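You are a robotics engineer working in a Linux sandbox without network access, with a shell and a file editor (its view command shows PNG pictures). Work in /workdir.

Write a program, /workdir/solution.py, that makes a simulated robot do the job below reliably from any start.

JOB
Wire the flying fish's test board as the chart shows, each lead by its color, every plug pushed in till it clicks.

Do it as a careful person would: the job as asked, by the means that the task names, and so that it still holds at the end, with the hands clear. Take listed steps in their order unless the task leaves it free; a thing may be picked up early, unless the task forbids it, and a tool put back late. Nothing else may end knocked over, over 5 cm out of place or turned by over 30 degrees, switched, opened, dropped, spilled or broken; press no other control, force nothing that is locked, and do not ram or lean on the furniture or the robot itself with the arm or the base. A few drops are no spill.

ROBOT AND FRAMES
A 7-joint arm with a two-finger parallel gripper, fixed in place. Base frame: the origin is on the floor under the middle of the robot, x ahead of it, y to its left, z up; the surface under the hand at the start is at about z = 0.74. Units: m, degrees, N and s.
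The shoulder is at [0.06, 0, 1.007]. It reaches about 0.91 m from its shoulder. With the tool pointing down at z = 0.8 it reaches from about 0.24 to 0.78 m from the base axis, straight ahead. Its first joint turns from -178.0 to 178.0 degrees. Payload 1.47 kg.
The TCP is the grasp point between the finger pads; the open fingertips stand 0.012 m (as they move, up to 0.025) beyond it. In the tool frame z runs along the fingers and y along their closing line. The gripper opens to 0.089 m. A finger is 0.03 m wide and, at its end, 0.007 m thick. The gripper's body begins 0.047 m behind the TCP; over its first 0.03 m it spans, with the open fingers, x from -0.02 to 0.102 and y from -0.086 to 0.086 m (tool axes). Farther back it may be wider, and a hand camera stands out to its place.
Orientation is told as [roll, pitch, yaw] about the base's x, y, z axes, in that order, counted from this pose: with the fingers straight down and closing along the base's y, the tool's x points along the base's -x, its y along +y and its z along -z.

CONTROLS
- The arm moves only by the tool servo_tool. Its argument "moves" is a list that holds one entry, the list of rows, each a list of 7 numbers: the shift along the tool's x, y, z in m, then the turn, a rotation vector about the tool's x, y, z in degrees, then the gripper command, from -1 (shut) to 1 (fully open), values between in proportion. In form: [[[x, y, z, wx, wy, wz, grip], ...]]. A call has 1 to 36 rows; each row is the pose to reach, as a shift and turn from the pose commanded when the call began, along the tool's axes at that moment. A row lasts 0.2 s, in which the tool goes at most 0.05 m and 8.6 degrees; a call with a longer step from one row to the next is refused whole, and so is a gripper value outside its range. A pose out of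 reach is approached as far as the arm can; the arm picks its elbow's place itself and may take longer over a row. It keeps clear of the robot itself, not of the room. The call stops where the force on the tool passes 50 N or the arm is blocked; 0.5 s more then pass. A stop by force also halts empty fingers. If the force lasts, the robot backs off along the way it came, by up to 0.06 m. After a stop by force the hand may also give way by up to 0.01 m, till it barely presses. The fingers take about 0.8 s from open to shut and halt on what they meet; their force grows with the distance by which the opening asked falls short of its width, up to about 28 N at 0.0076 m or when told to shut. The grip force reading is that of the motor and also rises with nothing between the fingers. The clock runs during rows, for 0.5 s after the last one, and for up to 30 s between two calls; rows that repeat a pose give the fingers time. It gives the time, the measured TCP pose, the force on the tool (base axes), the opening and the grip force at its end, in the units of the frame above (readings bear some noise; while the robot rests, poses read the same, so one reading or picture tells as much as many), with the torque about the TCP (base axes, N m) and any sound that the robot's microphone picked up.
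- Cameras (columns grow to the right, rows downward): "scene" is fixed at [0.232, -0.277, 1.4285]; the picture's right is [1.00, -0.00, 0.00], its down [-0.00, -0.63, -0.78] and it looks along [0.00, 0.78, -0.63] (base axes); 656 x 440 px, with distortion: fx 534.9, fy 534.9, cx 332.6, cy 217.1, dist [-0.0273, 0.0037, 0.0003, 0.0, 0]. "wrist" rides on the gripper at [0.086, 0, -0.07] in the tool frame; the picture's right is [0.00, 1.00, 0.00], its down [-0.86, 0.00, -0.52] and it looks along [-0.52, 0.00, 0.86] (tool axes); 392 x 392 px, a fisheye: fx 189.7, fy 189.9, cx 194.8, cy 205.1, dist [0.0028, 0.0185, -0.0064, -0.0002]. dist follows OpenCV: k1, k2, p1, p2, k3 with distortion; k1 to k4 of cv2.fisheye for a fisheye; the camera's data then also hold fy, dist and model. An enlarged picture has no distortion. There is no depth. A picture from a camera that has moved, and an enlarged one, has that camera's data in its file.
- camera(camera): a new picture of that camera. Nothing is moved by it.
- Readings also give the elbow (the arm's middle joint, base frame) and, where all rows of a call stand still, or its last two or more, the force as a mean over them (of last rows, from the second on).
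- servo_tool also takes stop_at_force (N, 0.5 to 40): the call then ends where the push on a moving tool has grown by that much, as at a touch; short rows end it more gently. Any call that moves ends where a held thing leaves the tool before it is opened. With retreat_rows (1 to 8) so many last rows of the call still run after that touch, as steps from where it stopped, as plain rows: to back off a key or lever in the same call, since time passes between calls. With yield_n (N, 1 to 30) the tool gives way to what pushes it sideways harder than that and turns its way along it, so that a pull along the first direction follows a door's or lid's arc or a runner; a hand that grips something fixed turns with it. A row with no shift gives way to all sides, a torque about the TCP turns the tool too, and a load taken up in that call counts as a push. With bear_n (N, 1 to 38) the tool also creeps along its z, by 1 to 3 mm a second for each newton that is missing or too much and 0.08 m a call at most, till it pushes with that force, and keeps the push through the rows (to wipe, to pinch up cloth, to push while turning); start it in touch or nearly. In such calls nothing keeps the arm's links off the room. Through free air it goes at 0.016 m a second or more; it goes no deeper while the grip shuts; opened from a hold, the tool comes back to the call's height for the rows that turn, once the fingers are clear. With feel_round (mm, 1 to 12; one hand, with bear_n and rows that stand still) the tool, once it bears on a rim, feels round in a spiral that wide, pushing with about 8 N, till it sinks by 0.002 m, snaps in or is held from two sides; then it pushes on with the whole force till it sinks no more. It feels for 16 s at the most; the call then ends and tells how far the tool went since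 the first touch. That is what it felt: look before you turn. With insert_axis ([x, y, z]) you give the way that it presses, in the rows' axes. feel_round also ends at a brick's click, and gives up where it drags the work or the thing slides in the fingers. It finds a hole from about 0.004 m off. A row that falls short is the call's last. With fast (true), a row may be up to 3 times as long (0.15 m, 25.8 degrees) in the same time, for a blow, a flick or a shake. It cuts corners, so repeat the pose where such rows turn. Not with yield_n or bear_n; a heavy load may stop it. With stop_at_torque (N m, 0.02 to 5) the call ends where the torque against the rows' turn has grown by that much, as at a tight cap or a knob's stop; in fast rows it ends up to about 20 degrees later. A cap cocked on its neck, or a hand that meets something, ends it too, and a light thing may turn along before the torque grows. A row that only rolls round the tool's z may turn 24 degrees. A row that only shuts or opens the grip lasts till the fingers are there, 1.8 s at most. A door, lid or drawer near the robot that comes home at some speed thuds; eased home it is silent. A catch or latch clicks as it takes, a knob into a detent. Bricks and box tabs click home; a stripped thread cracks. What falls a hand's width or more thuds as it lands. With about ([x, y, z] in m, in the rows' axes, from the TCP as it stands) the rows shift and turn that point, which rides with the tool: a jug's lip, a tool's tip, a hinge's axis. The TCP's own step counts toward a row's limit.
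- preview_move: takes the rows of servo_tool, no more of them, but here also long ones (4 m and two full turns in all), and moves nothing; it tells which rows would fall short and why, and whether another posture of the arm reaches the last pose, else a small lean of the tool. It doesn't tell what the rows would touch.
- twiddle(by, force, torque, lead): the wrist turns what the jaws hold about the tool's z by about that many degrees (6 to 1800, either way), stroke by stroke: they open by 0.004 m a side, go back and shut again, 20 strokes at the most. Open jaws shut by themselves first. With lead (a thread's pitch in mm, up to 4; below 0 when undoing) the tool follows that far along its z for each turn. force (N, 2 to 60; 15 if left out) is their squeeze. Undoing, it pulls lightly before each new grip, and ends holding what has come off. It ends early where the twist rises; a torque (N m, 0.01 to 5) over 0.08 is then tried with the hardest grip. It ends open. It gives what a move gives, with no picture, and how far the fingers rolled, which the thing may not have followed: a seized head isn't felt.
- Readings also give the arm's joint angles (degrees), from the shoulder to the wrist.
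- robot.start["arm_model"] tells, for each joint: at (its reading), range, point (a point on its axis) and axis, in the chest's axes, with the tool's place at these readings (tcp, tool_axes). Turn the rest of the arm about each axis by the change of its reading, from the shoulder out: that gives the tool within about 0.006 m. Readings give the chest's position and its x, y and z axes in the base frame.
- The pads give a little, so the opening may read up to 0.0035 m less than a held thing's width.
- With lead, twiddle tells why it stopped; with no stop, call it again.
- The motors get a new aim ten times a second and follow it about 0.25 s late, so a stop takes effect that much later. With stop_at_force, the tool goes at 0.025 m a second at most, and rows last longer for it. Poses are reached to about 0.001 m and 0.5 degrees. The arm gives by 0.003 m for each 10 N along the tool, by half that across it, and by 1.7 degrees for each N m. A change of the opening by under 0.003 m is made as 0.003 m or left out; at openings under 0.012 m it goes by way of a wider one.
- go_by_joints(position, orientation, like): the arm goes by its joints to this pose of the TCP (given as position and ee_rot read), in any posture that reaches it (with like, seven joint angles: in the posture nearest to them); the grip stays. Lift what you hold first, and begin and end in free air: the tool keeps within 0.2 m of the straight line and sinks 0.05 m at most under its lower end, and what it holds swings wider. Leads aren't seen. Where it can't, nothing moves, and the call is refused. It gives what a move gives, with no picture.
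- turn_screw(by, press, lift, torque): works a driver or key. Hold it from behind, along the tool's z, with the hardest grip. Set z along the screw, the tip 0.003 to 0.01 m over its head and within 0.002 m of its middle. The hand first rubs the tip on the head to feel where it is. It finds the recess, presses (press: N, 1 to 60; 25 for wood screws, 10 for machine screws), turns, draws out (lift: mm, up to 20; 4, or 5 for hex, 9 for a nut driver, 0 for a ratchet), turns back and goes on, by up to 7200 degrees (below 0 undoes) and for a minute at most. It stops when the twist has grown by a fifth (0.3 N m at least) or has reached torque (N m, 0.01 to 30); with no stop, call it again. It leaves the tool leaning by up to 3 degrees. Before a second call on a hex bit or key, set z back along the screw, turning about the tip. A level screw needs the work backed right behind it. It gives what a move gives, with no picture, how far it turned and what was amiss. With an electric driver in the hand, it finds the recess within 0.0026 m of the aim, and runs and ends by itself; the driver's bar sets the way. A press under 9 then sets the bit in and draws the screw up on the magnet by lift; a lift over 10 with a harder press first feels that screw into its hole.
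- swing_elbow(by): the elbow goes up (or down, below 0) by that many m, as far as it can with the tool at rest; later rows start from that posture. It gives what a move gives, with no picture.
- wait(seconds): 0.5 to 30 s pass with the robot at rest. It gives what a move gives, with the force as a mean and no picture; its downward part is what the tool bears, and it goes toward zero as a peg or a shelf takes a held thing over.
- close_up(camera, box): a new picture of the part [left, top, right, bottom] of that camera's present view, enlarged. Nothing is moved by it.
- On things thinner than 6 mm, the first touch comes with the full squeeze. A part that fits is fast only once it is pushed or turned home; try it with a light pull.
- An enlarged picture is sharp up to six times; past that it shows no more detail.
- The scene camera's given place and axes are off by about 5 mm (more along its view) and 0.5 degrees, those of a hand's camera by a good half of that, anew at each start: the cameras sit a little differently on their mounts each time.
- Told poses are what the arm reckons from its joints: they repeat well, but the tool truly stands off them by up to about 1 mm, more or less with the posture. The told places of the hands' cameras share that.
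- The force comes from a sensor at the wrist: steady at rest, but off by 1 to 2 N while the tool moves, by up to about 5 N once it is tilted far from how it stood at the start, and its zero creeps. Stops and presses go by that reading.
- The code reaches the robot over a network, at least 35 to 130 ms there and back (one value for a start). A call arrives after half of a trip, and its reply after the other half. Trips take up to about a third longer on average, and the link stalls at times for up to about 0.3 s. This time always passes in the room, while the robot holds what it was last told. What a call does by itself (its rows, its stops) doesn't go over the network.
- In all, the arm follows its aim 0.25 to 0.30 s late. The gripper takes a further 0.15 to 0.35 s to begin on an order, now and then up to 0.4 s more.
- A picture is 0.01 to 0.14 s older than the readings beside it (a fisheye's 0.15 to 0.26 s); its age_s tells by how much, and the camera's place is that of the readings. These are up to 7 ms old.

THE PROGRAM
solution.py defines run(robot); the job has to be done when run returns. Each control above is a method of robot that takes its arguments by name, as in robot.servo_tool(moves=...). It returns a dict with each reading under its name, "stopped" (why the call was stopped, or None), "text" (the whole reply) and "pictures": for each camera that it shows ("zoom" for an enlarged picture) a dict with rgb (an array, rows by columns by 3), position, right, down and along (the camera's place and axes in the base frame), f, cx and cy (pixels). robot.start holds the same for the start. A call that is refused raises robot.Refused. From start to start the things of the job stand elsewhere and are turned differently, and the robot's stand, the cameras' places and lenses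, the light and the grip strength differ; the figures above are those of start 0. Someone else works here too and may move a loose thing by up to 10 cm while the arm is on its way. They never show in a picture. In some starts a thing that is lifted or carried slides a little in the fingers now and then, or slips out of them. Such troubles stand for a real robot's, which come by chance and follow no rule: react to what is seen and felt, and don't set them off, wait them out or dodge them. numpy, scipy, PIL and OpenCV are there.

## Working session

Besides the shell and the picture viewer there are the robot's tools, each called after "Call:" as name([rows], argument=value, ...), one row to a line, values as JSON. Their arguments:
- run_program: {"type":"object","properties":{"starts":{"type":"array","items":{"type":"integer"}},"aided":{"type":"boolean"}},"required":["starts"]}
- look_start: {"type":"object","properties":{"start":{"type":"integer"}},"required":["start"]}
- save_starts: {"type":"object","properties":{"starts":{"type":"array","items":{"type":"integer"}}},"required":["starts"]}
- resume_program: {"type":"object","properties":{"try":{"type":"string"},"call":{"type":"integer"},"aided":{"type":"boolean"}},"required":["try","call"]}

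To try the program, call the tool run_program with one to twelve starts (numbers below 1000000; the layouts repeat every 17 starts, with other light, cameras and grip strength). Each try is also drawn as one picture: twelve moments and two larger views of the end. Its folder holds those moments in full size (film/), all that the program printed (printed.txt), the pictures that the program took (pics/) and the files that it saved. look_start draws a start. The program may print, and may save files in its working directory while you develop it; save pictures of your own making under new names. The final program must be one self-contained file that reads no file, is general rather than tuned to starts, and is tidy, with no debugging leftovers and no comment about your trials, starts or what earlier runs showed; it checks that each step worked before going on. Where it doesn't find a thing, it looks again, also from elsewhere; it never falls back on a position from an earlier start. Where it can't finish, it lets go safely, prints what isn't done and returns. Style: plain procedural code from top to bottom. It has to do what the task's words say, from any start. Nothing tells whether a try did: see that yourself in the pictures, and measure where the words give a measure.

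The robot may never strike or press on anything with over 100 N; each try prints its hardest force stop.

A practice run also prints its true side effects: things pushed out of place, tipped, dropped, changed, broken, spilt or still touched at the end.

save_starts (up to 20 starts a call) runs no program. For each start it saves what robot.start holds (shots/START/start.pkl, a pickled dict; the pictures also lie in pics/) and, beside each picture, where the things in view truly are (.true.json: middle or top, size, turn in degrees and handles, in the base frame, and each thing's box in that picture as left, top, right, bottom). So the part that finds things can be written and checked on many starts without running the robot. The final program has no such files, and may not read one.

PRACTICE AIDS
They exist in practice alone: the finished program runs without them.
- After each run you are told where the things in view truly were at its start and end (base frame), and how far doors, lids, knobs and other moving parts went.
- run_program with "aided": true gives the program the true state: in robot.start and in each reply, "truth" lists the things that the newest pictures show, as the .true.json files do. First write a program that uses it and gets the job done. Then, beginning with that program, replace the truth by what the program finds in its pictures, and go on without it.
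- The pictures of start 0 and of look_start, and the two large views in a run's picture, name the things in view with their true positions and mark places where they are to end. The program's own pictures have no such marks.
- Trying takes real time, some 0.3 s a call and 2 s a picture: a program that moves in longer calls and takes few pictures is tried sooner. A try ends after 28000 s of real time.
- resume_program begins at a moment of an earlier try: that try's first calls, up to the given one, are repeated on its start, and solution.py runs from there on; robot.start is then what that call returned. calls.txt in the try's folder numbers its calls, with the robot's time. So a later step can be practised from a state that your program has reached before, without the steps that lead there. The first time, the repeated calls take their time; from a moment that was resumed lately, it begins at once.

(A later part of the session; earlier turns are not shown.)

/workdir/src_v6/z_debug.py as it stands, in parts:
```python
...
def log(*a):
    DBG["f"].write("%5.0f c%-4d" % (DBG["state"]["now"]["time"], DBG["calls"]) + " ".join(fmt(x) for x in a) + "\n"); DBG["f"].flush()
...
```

```bash
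cd /workdir; cat > tmp/brief.py <<'EOF'
import re, sys
for r in sys.argv[1:]:
    out=[]; extra=[]
    for l in open('/workdir/runs/%s/log.txt'%r):
        if 'TAKE' in l: out.append(l.split()[3][:3]+':')
        elif 'START OVER' in l: out.append('OVER-'+l.split()[4][:3]+':')
        elif 'PUSH AGAIN' in l: out.append('again:')
        elif 'DEPTHS' in l: extra.append(' '.join('%.1f>%.1f'%(float(a),float(b)) for a,b in re.findall(r'\[(\S+) (\S+?)\]',l.split('DEPTHS [')[1])))
        elif not out: continue
        elif ' drag ' in l: out[-1]+='d'
        elif 'plan None' in l: out[-1]+='N'
        elif 'no pinch' in l: out[-1]+='n'
        elif 'pinched' in l: out[-1]+='p' if float(l.split()[-1])>0.001 else '0'
        elif 'CLICK' in l: out[-1]+='C'
        elif 'no click' in l: out[-1]+='x'
        elif 'FAILED' in l: out[-1]+='F'
        elif 'lay out' in l: out[-1]+='L'
        elif 'thud' in l: out[-1]+='T'
        elif 'pop' in l and 'HEARD' in l: out[-1]+='P'
        elif 'CLING' in l: out[-1]+='c'
        elif 'not seen' in l: out[-1]+='?'
    print('==',r,len(out),'rounds\n',' '.join(out)); print('\n'.join(extra))
EOF
python3 tmp/brief.py 040_start48 040_start53 040_start225; python3 - <<'EOF'
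import re
for r in ('040_start48','040_start53'):
    seq=[]
    for l in open('/workdir/runs/%s/log.txt'%r):
        m=re.search(r'step (\S+) \[(\S+) (\S+) (\S+)\] \[(\S+) (\S+) (\S+)\] (\S+)',l)
        if m: seq.append('%s:%s%s'%(m[3],m[6][:5],'' if m[8]=='None' else '*'))
        if 'CLICK' in l:
            k=[i for i,s in enumerate(seq) if '*' in s][0]
            print(l[18:].split('[')[0], ' '.join(seq[max(0,k-1):k+6]), '...', seq[-1]); seq=[]
EOF
```

```text
== 040_start48 14 rounds
 blu:C blu:C bla:C bla:C red:C red:dp red:xxC gre:C gre:dp gre:dp gre:C yel:C yel:C again:
-1.2>-1.2 -0.9>-1.2 -0.6>-1.0 -1.1>-1.0 -1.1>-1.0 -1.2>-1.2 -1.1>-1.1 0.0>-0.0 -0.6>-0.6 0.9>-0.4
-1.2>-1.4 -0.9>-1.3 -0.6>-1.1 -1.1>-0.8 -1.1>-0.9 -1.2>-0.9 -1.1>-1.0 0.0>-0.8 -0.6>-0.5 0.6>0.6
== 040_start53 14 rounds
 red:C red:C blu:C bla:C bla:C blu:dpcT blu:dp blu:C yel:d yel:dp gre:C gre:C yel:C yel:C
-0.5>-0.5 -0.6>-0.5 -0.5>-0.4 -0.2>-0.1 -0.3>-0.3 -0.6>-0.7 -0.1>-0.1 0.3>0.5 -0.4>-0.6 0.3>0.6
== 040_start225 41 rounds
 red:C bla:C bla:C red:C yel:C yel:C gre:Ndpc gre:dpP yel:dp yel:C gre:C gre:C blu:dp blu:d blu:d0 blu:d blu:F blu:F blu:dp blu:F blu:LF blu:d blu:LF blu:C blu:d0c blu:d blu:d0 blu:d0 blu:d blu:dp blu:F blu:d0 blu:dp blu:d0 OVER-{'T:PL REC:C TAI:dpc TAI:dp TAI:dp TAI:d0 TAI:C
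-0.9>-0.6 -0.7>-0.4 -0.2>-0.3 -0.5>-0.5 -0.1>-0.4 -0.8>-0.7 -0.2>-0.8 0.1>0.5 -0.2>-0.8 0.7>0.5
K RECEIVER 2  -22.7:-9.2 -21.1:-11.6* -21.0:-16.1 -21.0:-19.5 -21.0:-8.5 -21.1:-0.99 -21.1:-3.7 ... -21.2:-1.76
K TAIL  -23.6:-22.4 -19.9:-18.0* -19.9:-23.4 -19.9:-11.6 -20.2:-3.9 -20.2:-2.5 -20.3:-3.4 ... -20.4:-0.77
K RECEIVER PWR  -24.0:-8.8 -21.1:-7.8* -19.8:-8.3 -19.7:-13.9 -19.9:-3.1 -19.9:-1.20 -19.9:-2.3 ... -20.0:-0.84
K SWITCH OUT  -23.8:-17.9 -20.9:-13.0* -20.0:-16.7 -20.0:-20.8 -20.1:-9.3 -20.2:-1.27 -20.2:-4.0 ... -20.4:-0.70
K SWITCH IN  -21.7:-8.3 -19.3:-8.3* -18.8:-13.2 -18.7:-15.4 -18.8:-4.6 -18.8:-1.91 -18.9:-2.7 ... -19.0:-0.77
K BATTERY  -20.6:-7.0 -19.8:-9.0* -19.8:-8.8 -19.3:-10.4 -19.3:-10.8 -19.3:-9.8 -19.3:-9.5 ... -19.4:-0.84
K RECEIVER 3  -23.8:-13.9 -21.0:-11.0* -19.8:-16.1 -19.8:-3.0 -19.8:-3.4 -20.0:-2.4 -20.0:-3.0 ... -20.0:-0.07
K LAMP  -21.2:-16.1 -20.0:-16.5* -19.1:-19.2 -18.9:-23.8 -19.0:-13.2 -19.1:-3.5 -19.3:-2.4 ... -19.5:-0.35
K RECEIVER 1  -22.3:-16.2 -19.1:-12.3* -18.5:-14.6 -18.4:-18.2 -18.5:-10.5 -18.7:0.282 -18.7:-4.5 ... -18.9:-1.76
K POD  -24.7:-18.9 -20.7:-14.4* -20.7:-18.9 -20.6:-24.5 -20.6:-11.5 -20.8:-4.4 -20.8:-1.83 ... -20.9:-1.06
K BATTERY  -24.6:-9.6 -23.1:-9.8* -21.9:-12.7 -21.9:-15.7 -21.9:-7.6 -22.0:-0.21 -22.0:-0.70 ... -22.2:0.425
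K SWITCH IN  -26.3:-13.6 -23.6:-12.4* -22.5:-14.2 -22.5:-17.0 -22.4:-20.6 -22.5:-11.7 -22.6:-1.62 ... -22.8:-0.70
K RECEIVER 2  -23.9:-10.5 -22.4:-10.5* -21.3:-12.9 -21.1:-17.4 -21.3:-5.2 -21.5:-3.0 -21.6:-1.06 ... -21.8:-0.77
K RECEIVER PWR  -24.1:-13.2 -21.0:-11.1* -20.0:-12.2 -20.0:-17.0 -20.1:-6.6 -20.1:-4.0 -20.3:1.130 ... -20.3:-1.27
K SWITCH OUT  -24.2:-15.4 -20.8:-13.5* -19.9:-15.9 -19.9:-19.2 -19.9:-8.6 -20.0:-3.0 -20.1:-1.62 ... -20.2:-0.70
K TAIL  -29.3:-14.3 -27.4:-14.2* -27.1:-20.0 -27.2:-9.8 -27.4:-0.63 -27.4:-5.9 -27.7:-3.8 ... -27.7:0.424
K LAMP  -23.8:-16.5 -21.7:-17.7* -21.7:-22.6 -21.5:-26.3 -21.5:-14.6 -21.7:-6.6 -21.8:-4.0 ... -22.2:0.353
K RECEIVER 3  -23.4:-8.3 -21.8:-8.2* -21.7:-13.7 -21.7:-2.8 -21.8:-1.20 -21.8:-4.7 -22.0:2.2 ... -22.0:-0.14
K POD  -21.3:-11.4 -19.5:-11.6* -19.4:-15.8 -19.2:-20.9 -19.3:-8.1 -19.5:-3.2 -19.6:-3.0 ... -19.8:-0.42
K RECEIVER 1  -24.1:-17.5 -21.3:-15.7* -20.0:-17.4 -19.9:-24.5 -20.0:-10.3 -20.2:-2.6 -20.2:-4.2 ... -20.5:-0.84
```

```bash
cd /workdir && python3 - <<'EOF'
import re
L=open('/workdir/runs/040_start48/log.txt').read().split('\n')
k=[i for i,l in enumerate(L) if 'no click' in l][0]
a=max(i for i in range(k) if 'TAKE' in L[i]); b=min(i for i in range(k,len(L)) if 'CLICK' in L[i])
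row=[]
for l in L[a:b+1]:
    m=re.search(r'step (\S+) \[(\S+) (\S+) (\S+)\] \[(\S+) (\S+) (\S+)\] (\S+)',l)
    if m: row.append('(%s %s %s|%.0f %.0f %.0f)%s'%(m[2],m[3],m[4],float(m[5]),float(m[6]),float(m[7]),'' if m[8]=='None' else '*'+m[8]))
    else:
        if row: print('   ',' '.join(row)); row=[]
        print(l[:190])
EOF
```

```text
  420 c264 TAKE red BATTERY 0.0000
  429 c268    fit red [0.0264 -0.1666 0.0072] [0.1601 -0.985 -0.0707] score 1.419 filled 1.000 [0.5685 0.2954] err [0.0009 -0.0018 0.0001] tilt 87
  429 c268    plan {risk:0.0000, yaw:-260.8, lean:[0 -4.1 0.0000], opening:0.0220, flat:True, off:[0.0000 0.0000 0.0000]}
  437 c272    down [-0.0004 0.0001 0.0009] True [0.2000 0.3000 -0.4000] -0.0004
  438 c273    width 0.0132 [0.2000 0.1000 -0.6000]
  451 c277    in hand [19.9 0.4370 17.4] tip 2.6 filled 1.000 edges 0.5885 gap 2.8 err [-0.0023 -0.0008 -0.0006] tilt 92
    (-195.2 -30.2 52.5|0 0 0) (-195.7 -28.8 52.1|0 -0 0) (-195.1 -27.6 52.5|-0 -2 1) (-195.0 -27.5 52.5|-0 -2 2) (-194.8 -27.3 52.6|-2 -2 1) (-195.2 -26.8 52.6|-3 -1 1) (-195.1 -26.8 52.6|-3 -2 1) (-195.1 -26.8 52.6|-3 -2 2) (-195.1 -26.8 52.6|-4 -2 1) (-195.1 -26.8 52.6|-4 -2 1) (-194.9 -26.1 52.8|-2 -4 1) (-194.9 -26.1 52.8|-2 -4 1) (-194.9 -26.1 52.8|-2 -4 1) (-194.9 -26.1 52.8|-2 -4 1) (-194.8 -26.1 52.8|-3 -4 1) (-194.8 -26.1 52.8|-3 -4 1) (-194.9 -25.8 52.8|-3 -3 0) (-194.9 -25.8 52.8|-3 -3 0) (-194.9 -25.8 52.8|-3 -3 1) (-194.8 -25.8 52.8|-3 -4 1) (-194.8 -25.8 52.8|-3 -4 1) (-194.8 -25.8 52.8|-3 -4 1) (-194.8 -25.8 52.9|-4 -2 -1) (-195.0 -24.7 52.8|-0 -6 1) (-195.0 -24.7 52.7|-0 -6 1) (-194.9 -24.5 52.7|-2 -6 1) (-194.9 -24.5 52.8|-1 -6 1) (-194.9 -24.3 52.8|-2 -8 1) (-194.9 -24.3 52.8|-2 -8 1) (-194.9 -24.3 52.8|-2 -8 1) (-194.9 -24.3 52.8|-2 -8 1) (-194.9 -24.3 52.8|-3 -6 -0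) (-194.9 -24.3 52.8|-2 -6 -0) (-194.7 -24.3 52.8|-4 -6 -1) (-194.7 -24.3 52.8|-4 -6 -1) (-194.7 -24.4 52.2|-4 -3 -1)
  484 c315    no click BATTERY
    (-194.9 -24.4 52.2|-1 -5 0) (-194.8 -24.5 52.0|-4 4 -3) (-194.9 -27.5 52.2|1 1 -0) (-197.1 -31.0 53.8|-0 0 0)
  490 c321    in hand [20.2 -0.0291 17.7] tip 2.6 filled 1.000 edges 0.5690 gap 2.5 err [-0.0021 -0.0002 -0.0008] tilt 92
    (-194.8 -30.0 53.2|-0 0 -0) (-195.1 -28.1 52.8|-1 -1 2) (-195.0 -27.5 52.8|-3 1 0) (-195.0 -27.5 52.8|-3 1 -0) (-195.1 -27.5 52.8|-2 -2 1) (-195.1 -27.5 52.8|-2 -2 1) (-195.4 -26.5 52.6|-1 -4 1) (-195.4 -26.5 52.6|-1 -4 1) (-195.1 -26.4 52.6|-3 -1 0) (-195.2 -26.5 52.6|-4 -0 -0) (-195.4 -26.1 52.5|-2 -2 1) (-195.4 -26.1 52.5|-2 -3 1) (-195.2 -26.1 52.6|-3 -3 1) (-195.2 -26.1 52.6|-3 -3 1) (-195.2 -26.1 52.6|-3 -3 1) (-195.2 -26.1 52.6|-3 -2 1) (-195.1 -26.0 52.6|-4 -0 -1) (-195.1 -26.0 52.6|-4 -0 -1) (-195.3 -26.0 52.6|-2 -3 1) (-195.3 -26.0 52.6|-2 -3 1) (-195.2 -26.1 52.5|-4 -1 0) (-195.2 -26.1 52.5|-4 -1 0) (-195.4 -25.9 52.5|-1 -4 1) (-195.4 -25.9 52.5|-2 -3 1) (-195.3 -25.8 52.5|-2 -5 0) (-195.3 -25.8 52.5|-2 -5 0) (-195.3 -25.8 52.5|-2 -5 1) (-195.3 -25.8 52.5|-1 -5 1) (-194.9 -25.5 52.7|-3 -5 0) (-194.9 -25.5 52.7|-3 -5 0) (-194.9 -25.2 52.7|-4 -4 -0) (-194.9 -25.2 52.7|-4 -4 -0) (-194.9 -24.9 52.6|-2 -7 1) (-194.8 -24.8 52.6|-2 -7 0) (-194.9 -24.4 52.6|-2 -8 1) (-194.8 -24.4 52.6|-1 -8 1)
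  525 c359    no click BATTERY
    (-194.7 -24.4 52.4|-5 2 -3) (-194.8 -25.3 52.3|-4 4 -2) (-196.7 -30.2 51.3|-0 -0 -0) (-197.1 -33.3 51.5|0 0 -0)
  531 c365    in hand [19.4 0.3971 17.8] tip 2.4 filled 1.000 edges 0.5919 gap 2.4 err [-0.0026 0.0002 -0.0016] tilt 92
    (-195.6 -28.8 55.2|0 0 -0) (-195.3 -28.0 54.0|-1 -0 -1) (-195.4 -26.3 54.1|0 -1 -0) (-195.4 -26.3 54.0|-0 -3 0) (-195.4 -25.8 53.9|0 -4 1) (-195.3 -25.7 53.9|-0 -3 0) (-195.2 -25.1 53.8|-2 -3 0) (-195.2 -25.1 53.8|-1 -3 0) (-195.1 -25.0 53.8|-2 -5 1) (-195.1 -25.0 53.8|-2 -5 1) (-195.1 -24.9 53.8|-2 -5 1) (-195.1 -24.9 53.8|-2 -5 1) (-195.1 -24.6 53.8|-1 -7 0) (-195.1 -24.6 53.8|-1 -7 0) (-194.9 -24.0 53.8|-0 -9 1) (-194.9 -24.0 53.8|-0 -9 1) (-194.8 -23.9 53.8|-2 -9 1) (-194.8 -23.4 53.7|-1 -11 1) (-194.8 -23.2 53.8|-2 -10 1) (-194.7 -23.2 53.8|-2 -10 1) (-194.7 -23.2 53.9|-1 -12 0) (-194.7 -23.2 53.9|-1 -12 0) (-194.9 -21.1 53.7|-2 -10 -0) (-194.9 -21.1 53.7|-2 -9 -1) (-194.9 -20.6 53.6|-4 -7 -1) (-194.9 -20.6 53.6|-4 -7 -1) (-194.7 -19.8 53.5|-2 -9 -0)*snap (-194.7 -19.8 53.5|-2 -9 -0) (-194.7 -19.3 53.4|-1 -10 1) (-194.7 -19.3 53.4|-1 -11 1) (-194.7 -19.3 53.5|-2 -10 -0) (-194.7 -19.3 53.5|-2 -10 -0) (-194.9 -19.3 53.4|0 -15 1) (-194.5 -19.3 53.2|-2 -5 -1) (-194.6 -19.3 53.1|-4 -0 -3) (-194.7 -19.4 53.1|-1 -2 -1) (-194.7 -19.4 53.1|-1 -1 0)
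  566 c404    CLICK BATTERY [0.743 -0.752 0.5136]
```

```bash
cd /workdir && ls src tmp | head -100 && cat build.sh && wc -l src/*.py && cat tmp/ed.py
```

```text
src:
a_base.py
b_rough.py
c_arm.py
d_cal.py
e_see.py
f_look.py
g_pick.py
h_plug.py
i_drag.py
j_run.py
z_debug.py

tmp:
a.png
b.png
brief.py
c.py
charts.py
cp_stuck.pkl
depths.pkl
dl.py
e_dbg.py
ed.py
exp_n.py
faces.py
fill.pkl
final_a.py
final_b.py
lg.sh
lint.py
load.py
mem.txt
mont.py
o.png
o1.png
off.py
s1.png
s2.png
sc0.png
sc1.png
sc2.png
sheet.py
st.py
sv.py
t1.py
t10.py
t11.py
t12.py
t13.py
t14.py
t2.py
t20.py
t21.py
t22.py
t23.py
t24.py
t3.py
t4.py
t5.py
t6.py
t7.py
t8.py
t9.py
t_cal.py
t_rough.py
tidy.py
tri.py
x1.py
x2.py
x3.py
x4.py
#!/bin/bash
# build.sh [checkpoint.pkl [experiment.py]] : development build;  build.sh final : without the debug lines
cd /workdir
if [ "$1" = final ]; then cat src/[a-y]_*.py | grep -v '#D$' > solution.py
else cat src/[a-z]_*.py > solution.py
python3 -c "
import sys
print('RESUME =', repr(open(sys.argv[1],'rb').read()) if len(sys.argv)>1 and sys.argv[1]!='-' else None)" $1 >> solution.py
[ -n "$2" ] && cat $2 >> solution.py
fi
python3 -m py_compile solution.py
   78 src/a_base.py
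   58 src/b_rough.py
  104 src/c_arm.py
   45 src/d_cal.py
  155 src/e_see.py
  175 src/f_look.py
  162 src/g_pick.py
  168 src/h_plug.py
  108 src/i_drag.py
  226 src/j_run.py
   40 src/z_debug.py
 1319 total
def sub(name, old, new):
    p = f"/workdir/src/{name}.py"; t = open(p).read()
    assert t.count(old) == 1, (name, old, t.count(old))
    open(p, "w").write(t.replace(old, new))
```

```bash
cd /workdir && cat src/h_plug.py src/j_run.py
```

```text
CARRY_HEIGHT = 0.075        # of the TCP over the table
STIFFNESS = 2500.0          # N/m, a little more than the arm shows at the fingertips
HARDEST_PUSH = 41.0         # N, about where a plug slides in the fingers
# Where the pin is aimed, one try after another: along the board and up from the socket's middle.
AIMS = [(0.0, 0.0), (0.0, 0.0), (0.0, 0.0025), (0.0, -0.0025), (0.0025, 0.0), (-0.0025, 0.0)]


def holding(state):
    return 0.009 < state["now"]["grip_width"] < 0.015


def carry(robot, state, target, yaw, lean=(0.0, 0.0, 0.0)):
    """Moves the held plug. Tells whether it arrived, still held."""
    return haul(robot, state, target, yaw, lean) and holding(state)


def lift_clear(robot, state):
    """Takes the held plug out from under the sockets, then up to the carrying height."""
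    board, yaw = state["board"], wrist_yaw(state["now"])
    s, d, h = board_coords(board, state["now"]["position"])
    if d > -0.07 and not carry(robot, state, board_point(board, s, -0.075, h + 0.014), yaw):
        return False
    return carry(robot, state, board_point(board, s, min(d, -0.075), CARRY_HEIGHT), yaw)


def plug_in_hand(robot, state, colour):
    """The held plug's nose and axis in the tool frame, from a close view; None if no such plug shows.

    One view tells distance poorly, so the depth at which the plug was gripped counts too, as far as it fits."""
    axes, tcp = tool_axes(state["now"]), np.array(state["now"]["position"])
    pic = close_look(robot, state, tcp + box_corners((-0.02, 0.048), (-0.016, 0.016), (0.02,)) @ axes.T)
    left, right = (box_corners((-0.016, 0.016), (side * 0.0075, side * 0.03), (-0.03, TIP + 0.002)) for side in (-1, 1))
    pic["fingers"] = outline(pic, tcp + left @ axes.T) | outline(pic, tcp + right @ axes.T)
    guess = {"colour": colour, "nose": tcp + axes @ [NOSE_IN_HAND[0], 0.0, state["grip depth"]], "axis": axes[:, 0]}
    fits = [fit_plug([pic], guess, np.array([0.015, 0.004, slide, 2.0, 35.0])) for slide in (0.0007, 0.012)]
    plug, weights = max(fits, key=lambda fit: fit["edges"]), [np.exp(fit["edges"] / 0.01) for fit in fits]
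    nose, axis = (np.average([fit[part] for fit in fits], 0, weights) for part in ("nose", "axis"))
    nose, axis = axes.T @ (nose - tcp), axes.T @ axis
    gap = state["grip depth"] - (nose[2] - 0.016 * axis[2])  #D
    dump("hand", [pic], plug)  #D
    log("   in hand", nose * 1000, "tip", np.degrees(-np.arcsin(axis[2])), "filled", plug["filled"], "edges", plug["edges"], "gap", gap * 1000, truth_error(state, plug))  #D
    return (nose, axis) if plug["filled"] > 0.5 and plug["edges"] > 0.25 else None


def press(robot, state, zero, advance, aim=None):
    """One step along the sockets' axis, giving way to any sideways force (or, while free, closing in on the aim).

    Gives the force with which the hand then pushes inward, and the sideways force."""
    inward = heading(state["board"]["angle"] + 90)
    force = state["now"]["ft_force"] - zero
    free = aim is not None and np.linalg.norm(force) < 1.2
    shift = 0.7 * (aim - state["now"]["position"]) if free else force / STIFFNESS
    shift += (advance - shift @ inward) * inward
    force = servo(robot, state, [[*(shift @ tool_axes(state["now"])), 0.0, 0.0, 0.0]])["ft_force"] - zero
    log("      step", advance * 1000, np.array(board_coords(state["board"], state["now"]["position"])) * 1000, force @ np.c_[heading(state["board"]["angle"]), inward, UP], state["now"].get("heard"))  #D
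    return -force @ inward, np.linalg.norm(force - (force @ inward) * inward)


def ease_off(robot, state, zero):
    """Gives way till the held plug bears no load."""
    inward = heading(state["board"]["angle"] + 90)
    for _ in range(10):
        force = state["now"]["ft_force"] - zero
        if np.linalg.norm(force) > 2.5:
            press(robot, state, zero, np.clip(force @ inward / STIFFNESS, -0.004, 0.004))


def push_home(robot, state, zero, home, most=HARDEST_PUSH):
    """Pushes the held plug in, step by step and with at most this force, till it clicks and then meets its stop.

    Tells whether it clicked, and takes the load off if so."""
    inward, sideways, clicked = heading(state["board"]["angle"] + 90), 0.0, False
    for _ in range(36):
        push, sideways = press(robot, state, zero, 0.002 if sideways < 4 else 0.0007, home)
        depth = (state["now"]["position"] - home) @ inward
        if "snap" in state["now"]["text"] and depth > -0.005:
            clicked, most, state["click force"] = True, min(most, push + 5.0), max(state["click force"], push)
        if push > np.interp(depth, (-0.0075, -0.003), (14, most)) or depth > 0.008 or not holding(state):
            break
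    if clicked:
        ease_off(robot, state, zero)
    return clicked


def pull_out(robot, state, zero, home):
    """Draws the held plug straight back till its pin is clear of the socket. Tells whether it is."""
    inward = heading(state["board"]["angle"] + 90)
    for _ in range(25):
        push, _ = press(robot, state, zero, -0.003)
        if (state["now"]["position"] - home) @ inward < -PIN_LENGTH - 0.003 or push < -38:
            break
    ease_off(robot, state, zero)
    return holding(state) and (state["now"]["position"] - home) @ inward < -PIN_LENGTH - 0.001


def crowding(state, colour):
    """How much of the room round each pixel of the table's view is taken by other leads or off the table (0 to 1)."""
    view = state["view"]
    return cv2.GaussianBlur(np.maximum(other_leads(view, colour), view["off table"]).astype(np.float32), (0, 0), 18)


def lay_out(robot, state, colour):
    """Lifts the held plug till its cable hangs straight, which opens loops at its tail, and brings it down aslant."""
    board, anchors = state["board"], [SOCKETS[name] for name in LEADS[colour] & state["seated"]]
    s = anchors[0] if anchors else board_coords(board, state["now"]["position"])[0]
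    ends = board_point(board, np.array([end for end in (s - 0.25, s + 0.25) if abs(end - 0.08) < 0.4]), -0.15, 0.045)
    end = ends[np.nan_to_num(sample(state["view"], ends, crowding(state, colour)), nan=1.0).argmin()]
    yaw = yaw_in_range(board["angle"] + (0 if board_coords(board, end)[0] < s else 180), end)
    top = board_point(board, s, -0.12, CABLE_LENGTH + 0.1)
    if carry(robot, state, board_point(board, s, -0.12, CARRY_HEIGHT), yaw):
        move(robot, state, top, yaw, speed=0.025, stop_at_force=4.0)
        log("   lay out", board_coords(board, state["now"]["position"]), state["now"]["ft_force"], board_coords(board, end))  #D
        carry(robot, state, end, yaw)


def seat_plug(robot, state, colour, name):
    """Takes the held plug to its socket, sees how it lies in the fingers and pushes it home. Tells if it clicked."""
    board, socket = state["board"], socket_point(state, name)
    along, inward = heading(board["angle"]), heading(board["angle"] + 90)
    yaw = yaw_in_range(board["angle"] - 90, socket)
    for across, up in AIMS:
        if not carry(robot, state, board_point(board, SOCKETS[name], -0.075, CARRY_HEIGHT), yaw):
            return False
        raise_elbow(robot, state)
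        held = plug_in_hand(robot, state, colour)
        if held is None or held[0][0] > 0.032:
            break
        nose, tip = held[0], np.degrees(np.arcsin(held[1][2]))
        lean = (0.0, tip if abs(tip) > 2 else 0.0, 0.0)
        axes = upright(yaw, lean)
        expected = socket - axes @ nose
        home = expected + np.mean(state["socket errors"][-3:] or [np.zeros(3)], axis=0) + across * along + up * UP
        if abs(tip) > 20 or clearance(state, home + hand_points(2 * PLUG_RADIUS) @ axes.T) < 0.002:
            break
        for back, high in ((0.02, 0.006), (PIN_LENGTH + 0.004, 0.0)):
            if not carry(robot, state, home - back * inward + high * UP, yaw, lean):
                return False
        zero = np.array(state["now"]["ft_force"])
        if push_home(robot, state, zero, home):
            error = state["now"]["position"] - expected
            log("   CLICK", name, error @ np.c_[along, inward, UP] * 1000)  #D
            state["socket errors"].append(np.clip(error, -0.0025, 0.0025))
            return True
        log("   no click", name)  #D
        if not pull_out(robot, state, zero, home):
            return False
    lay_out(robot, state, colour)
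    return False


def put_down(robot, state, colour):
    """Lays the held plug on a bare spot of the table nearby, and lets go."""
    board, view, yaw = state["board"], state["view"], wrist_yaw(state["now"])
    here = board_coords(board, state["now"]["position"])
    s, d, _ = board_coords(board, view["grid"])
    cost = crowding(state, colour) + 0.3 * np.hypot(s - here[0], d - here[1]) + 10 * (np.abs(d + 0.13) > 0.035)
    spot = view["grid"].reshape(-1, 3)[cost.argmin()]
    log("   put down at", board_coords(board, spot))  #D
    stuck = here[1] > -0.04 and here[2] > SOCKET_HEIGHT
    if holding(state) and not stuck:
        carry(robot, state, board_point(board, here[0], min(here[1], -0.075), here[2]), yaw)
        carry(robot, state, np.append(spot[:2], board["origin"][2] + max(here[2], 0.045)), yaw)
    if holding(state) and not stuck:
        low = np.append(state["now"]["position"][:2], board["origin"][2] + TIP + 0.001)
        move(robot, state, low, yaw, speed=0.02, stop_at_force=3.0)
    let_go(robot, state)


CLEAN = 12.0        # a plug whose grip is riskier than this is dragged clear first


def burial(board, plugs, name):
    """How badly a plug in this socket would bar the way to these loose plugs."""
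    s, d, _ = board_coords(board, np.array([waist(plug) for plug in plugs]).reshape(-1, 3))
    return (np.interp(np.abs(s - SOCKETS[name]), (0.04, 0.07), (1, 0)) * np.interp(d, (-0.11, -0.06), (0, 1))).sum()


def choose(state, loose):
    """The plug to take next, and its socket.

    Plugs at the table's edge go first, then uncovered ones, begun leads and plugs near the board. None is seated over
    a loose one if that can wait."""
    board, view, options = state["board"], state["view"], []
    for plug in loose:
        plan = plan_grip(state, view, plug)
        plug["risk"] = min(plan["risk"], 35.0) if plan else 35.0
    for colour, *sockets in CHART:
        free = [name for name in sockets if name not in state["seated"]]
        plugs = [plug for plug in loose if plug["colour"] == colour]
        foreign = [plug for plug in loose if plug["colour"] != colour]
        for plug in plugs:
            s, d, _ = board_coords(board, waist(plug))
            cost = plug["risk"] - 100 * d - 25 * (len(free) == 1) + 8 * len(state["attempts"][colour])
            cost += 30 * sum(burial(board, foreign, name) for name in free)
            margin = np.nan_to_num(sample(view, waist(plug), view["margin"]), nan=1.0)
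            cost -= np.interp(margin, (0.015, 0.025), (90, 0))
            name = min(free, key=lambda name: abs(SOCKETS[name] - s))
            for other in [other for other in plugs if other is not plug and "socket" not in plug]:
                on_left = np.cross(plug["axis"] + other["axis"], plug["nose"] - other["nose"])[2] > 0
                name = free[0 if on_left else 1]
                cost += 0.4 * other["risk"] + 1000 * ("socket" in other)
                near_board = np.interp(board_coords(board, other["nose"])[1], (-0.07, -0.03), (0, 1))
                cost += 50 * max(burial(board, [other], name), near_board)
                cost += 150 * max(0.0, np.linalg.norm(other["nose"] - socket_point(state, name)) - 0.25)
            log("   option", colour, name, (s, d), "score", plug["score"], "risk", plug["risk"], "cost", cost)  #D
            options.append((cost, len(options), plug, name))
    return min(options)[2:]


def wire_plug(robot, state, plug, plan, name):
    """Takes one plug to its socket. Tells whether it clicked in; the hand ends empty either way."""
    colour, table = plug["colour"], state["board"]["origin"][2]
    zero = np.array(state["now"]["ft_force"])
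    if not grip_plug(robot, state, plan):
        let_go(robot, state)
        return False
    height = waist(plug)[2]
    state["grip depth"] = state["now"]["position"][2] - (height if height > table + 0.0085 else table + PLUG_RADIUS)
    if "socket" in plug:
        home = state["now"]["position"] + socket_point(state, plug["socket"]) - plug["nose"]
        pull_out(robot, state, zero, home)
    if lift_clear(robot, state) and seat_plug(robot, state, colour, name):
        let_go(robot, state)
        return True
    put_down(robot, state, colour)
    return False


def work_on(robot, state, plug, name):
    """Looks closely at a plug, then wires it or drags it clear; where one way keeps failing, it takes the other."""
    attempts = state["attempts"][plug["colour"]]
    state["pull"] = min(6.0 + 3 * attempts.count("grip"), 15.0)
    found = inspect_plug(robot, state, plug)
    if found is None:
        state["unconfirmed"].append(plug["nose"])
        return
    state["unconfirmed"].clear()
    plug, plan = found[0], plan_grip(state, found[1], found[0])
    log("   plan", plan and dict({k: v for k, v in plan.items() if k in ("risk", "yaw", "lean", "opening", "flat")}, off=plug_frame(plug["axis"]) @ (plan["landing"] - plan["place"])))  #D
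    bearable = CLEAN + 25 * ((len(attempts) - attempts.count("grip")) // 2)
    if plan and ("socket" in plug or plan["risk"] <= bearable and attempts[-2:] != ["grip", "grip"]):
        attempts.append("grip")
        if wire_plug(robot, state, plug, plan, name):
            state["seated"].add(name)
            state["vacant"].clear()
            attempts.clear()
        else: log("   FAILED"); state["failed"].append(plug["nose"])  #D
    else:
        attempts.append("drag" if plan else "no room to grip")
        backward = np.degrees(np.arctan2(-plug["axis"][1], -plug["axis"][0]))
        course = trace_cable(state["view"], plug["colour"], plug["nose"] - 0.03 * plug["axis"], [backward], 0.003)
        drag_lead(robot, state, plug["colour"], course)


def grip_seated(robot, state, name):
    """Grips a plug where it sits in its socket. Gives the force's zero and the TCP's place with it home, or None."""
    colour, inward = next(colour for colour in LEADS if name in LEADS[colour]), heading(state["board"]["angle"] + 90)
    plug = {"colour": colour, "nose": socket_point(state, name, -0.002), "axis": inward, "socket": name}
    plan = plan_grip(dict(state, seated=state["seated"] - {name}), state["view"], plug)
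    if plan is None:
        return None
    zero = np.array(travel(robot, state, plan["landing"], plan["yaw"])["ft_force"])
    if grip_plug(robot, state, plan):
        return zero, plan["place"] + 0.002 * inward
    let_go(robot, state)
    return None


def crept_out(state):
    """The sockets whose plugs sit less deep than they did at first, or than plugs here do as a rule."""
    seen = {name: depths for name, depths in state["depths"].items() if depths}
    usual = np.median([depths[0] for depths in seen.values()])
    return [name for name, depths in seen.items()
            if depths[-1] < max(depths[0], usual) - 0.0011 and state["pushed again"].count(name) < 2]


def push_again(robot, state, name):
    """Pushes a seated plug in as far as it goes."""
    log("PUSH AGAIN", name, state["depths"][name])  #D
    state["pushed again"].append(name)
    state["depths"][name].clear()
    grip = grip_seated(robot, state, name)
    if grip:
        if not push_home(robot, state, *grip, min(state["click force"] + 8.0, HARDEST_PUSH)):
            ease_off(robot, state, grip[0])
        let_go(robot, state)


def start_over(robot, state, last_resort=False):
    """Unplugs a half-wired lead whose other plug stays out of reach, and lays the whole lead out afresh.

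    Tells whether there was such a lead."""
    for colour, sockets in LEADS.items():
        seated, attempts = sockets & state["seated"], state["attempts"][colour]
        stuck = last_resort or attempts.count("no room to grip") >= 3 or len(attempts) >= 10
        if stuck and len(seated) == 1 and state["started over"].count(colour) < 3:
            log("START OVER", colour, seated)  #D
            state["started over"].append(colour)
            attempts.clear()
            grip = grip_seated(robot, state, *seated)
            if grip:
                if pull_out(robot, state, *grip) and lift_clear(robot, state):
                    state["seated"] -= seated
                    lay_out(robot, state, colour)
                put_down(robot, state, colour)
            return True
    return False


def draw_from_edge(robot, state, loose):
    """Draws in a lead that runs off the table where a plug of it is missing. Tells whether it did."""
    view = state["view"]
    for colour, sockets in LEADS.items():
        missing = len(sockets - state["seated"]) - sum(plug["colour"] == colour for plug in loose)
        at_edge = cv2.blur(view["maps"][colour], (3, 3)) * (view["margin"] < 0.005)
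        if missing > 0 and at_edge.max() > 0.6 and len(state["attempts"][colour]) < 5:
            crossing = view["grid"].reshape(-1, 3)[at_edge.argmax()]
            course = trace_cable(view, colour, crossing, np.arange(0, 360, 20), 0.003)
            log("   EDGE", colour, len(course))  #D
            if drag_lead(robot, state, colour, course, min(CABLE_LENGTH + 0.12 - TRACE_STEP * len(course), 0.25), True):
                state["attempts"][colour].append("drag")
                return True
    return False


def uncover_plug(robot, state, view):
    """Follows a lead whose plug doesn't show as far as it goes, and draws that end out. Tells whether it could."""
    board, state["view"] = state["board"], view
    for colour in sorted(LEADS, key=lambda colour: len(state["attempts"][colour])):
        seated = list(LEADS[colour] & state["seated"])
        if len(seated) == 1:
            course = trace_cable(view, colour, socket_point(state, seated[0], -0.04), [board["angle"] - 90], 0.014)
            unseen = CABLE_LENGTH - TRACE_STEP * len(course)
        elif not seated:
            thickest = view["grid"].reshape(-1, 3)[cv2.blur(view["maps"][colour], (9, 9)).argmax()]
            course, unseen = trace_cable(view, colour, thickest, np.arange(0, 360, 20), 0.003), 0.03
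        if len(seated) < 2 and drag_lead(robot, state, colour, course[::-1], np.clip(unseen, 0.0, 0.1)):
            state["attempts"][colour].append("drag")
            state["unconfirmed"].clear()
            return True
    return False


def wire_board(robot, state):
    """Looks the table over and wires one plug after another, till all sit or nothing more can be done.

    A plug that a tug on its cable has drawn out a little is pushed home again at the end."""
    for _ in range(70):
        checkpoint(state)  #D
        loose = survey(robot, state, STATIONS)
        if len(state["seated"]) == len(SOCKETS):
            crept = crept_out(state)
            log("DEPTHS", [(1000 * d[0], 1000 * d[-1]) for d in state["depths"].values() if d])  #D
            if not crept:
                return
            push_again(robot, state, crept[0])
            continue
        if start_over(robot, state) or draw_from_edge(robot, state, loose):
            continue
        first_view = state["view"]
        loose = loose or survey(robot, state, WIDER_STATIONS)
        if loose:
            plug, name = choose(state, loose)
            log("TAKE", plug["colour"], name, plug["risk"])  #D
            work_on(robot, state, plug, name)
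        elif not (any(uncover_plug(robot, state, view) for view in (first_view, state["view"]))
                  or start_over(robot, state, last_resort=True)):
            return


def run(robot):
    start = robot.start
    start = start if "wrist" in start.get("pictures", {}) else dict(start, pictures=robot.camera(camera="wrist")["pictures"])  #D
    axes, camera = tool_axes(start), start["pictures"]["wrist"]
    mount = dict(camera, position=axes.T @ (camera["position"] - start["position"]),
                 **{name: axes.T @ camera[name] for name in ("right", "down", "along")})
    state = {"now": start, "opening": 0.0, "pull": 6.0, "mount": mount, "board": {"origin": 0.74 * UP},
             "seated": set(), "vacant": set(), "unconfirmed": [], "pinched": [], "socket errors": [],
             "pushed again": [], "started over": [], "click force": 0.0, "depths": {name: [] for name in SOCKETS},
             "attempts": {colour: [] for colour in LEADS}}
    begin(robot, state)  #D
    try:
        if locate_board(robot, state):
            wire_board(robot, state)
            place, yaw = board_point(state["board"], 0.08, -0.1, 0.38), state["board"]["angle"] - 90
            travel(robot, state, camera_over(place, yaw), yaw_in_range(yaw, place))
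    except robot.Refused as refusal:
        print("A call was refused:", refusal)
        let_go(robot, state)
    missing = [name for name in SOCKETS if name not in state["seated"]]
    print("Not done: no plug in " + ", ".join(missing) + "." if missing else "All ten plugs are in.")
    finish(state)  #D
```

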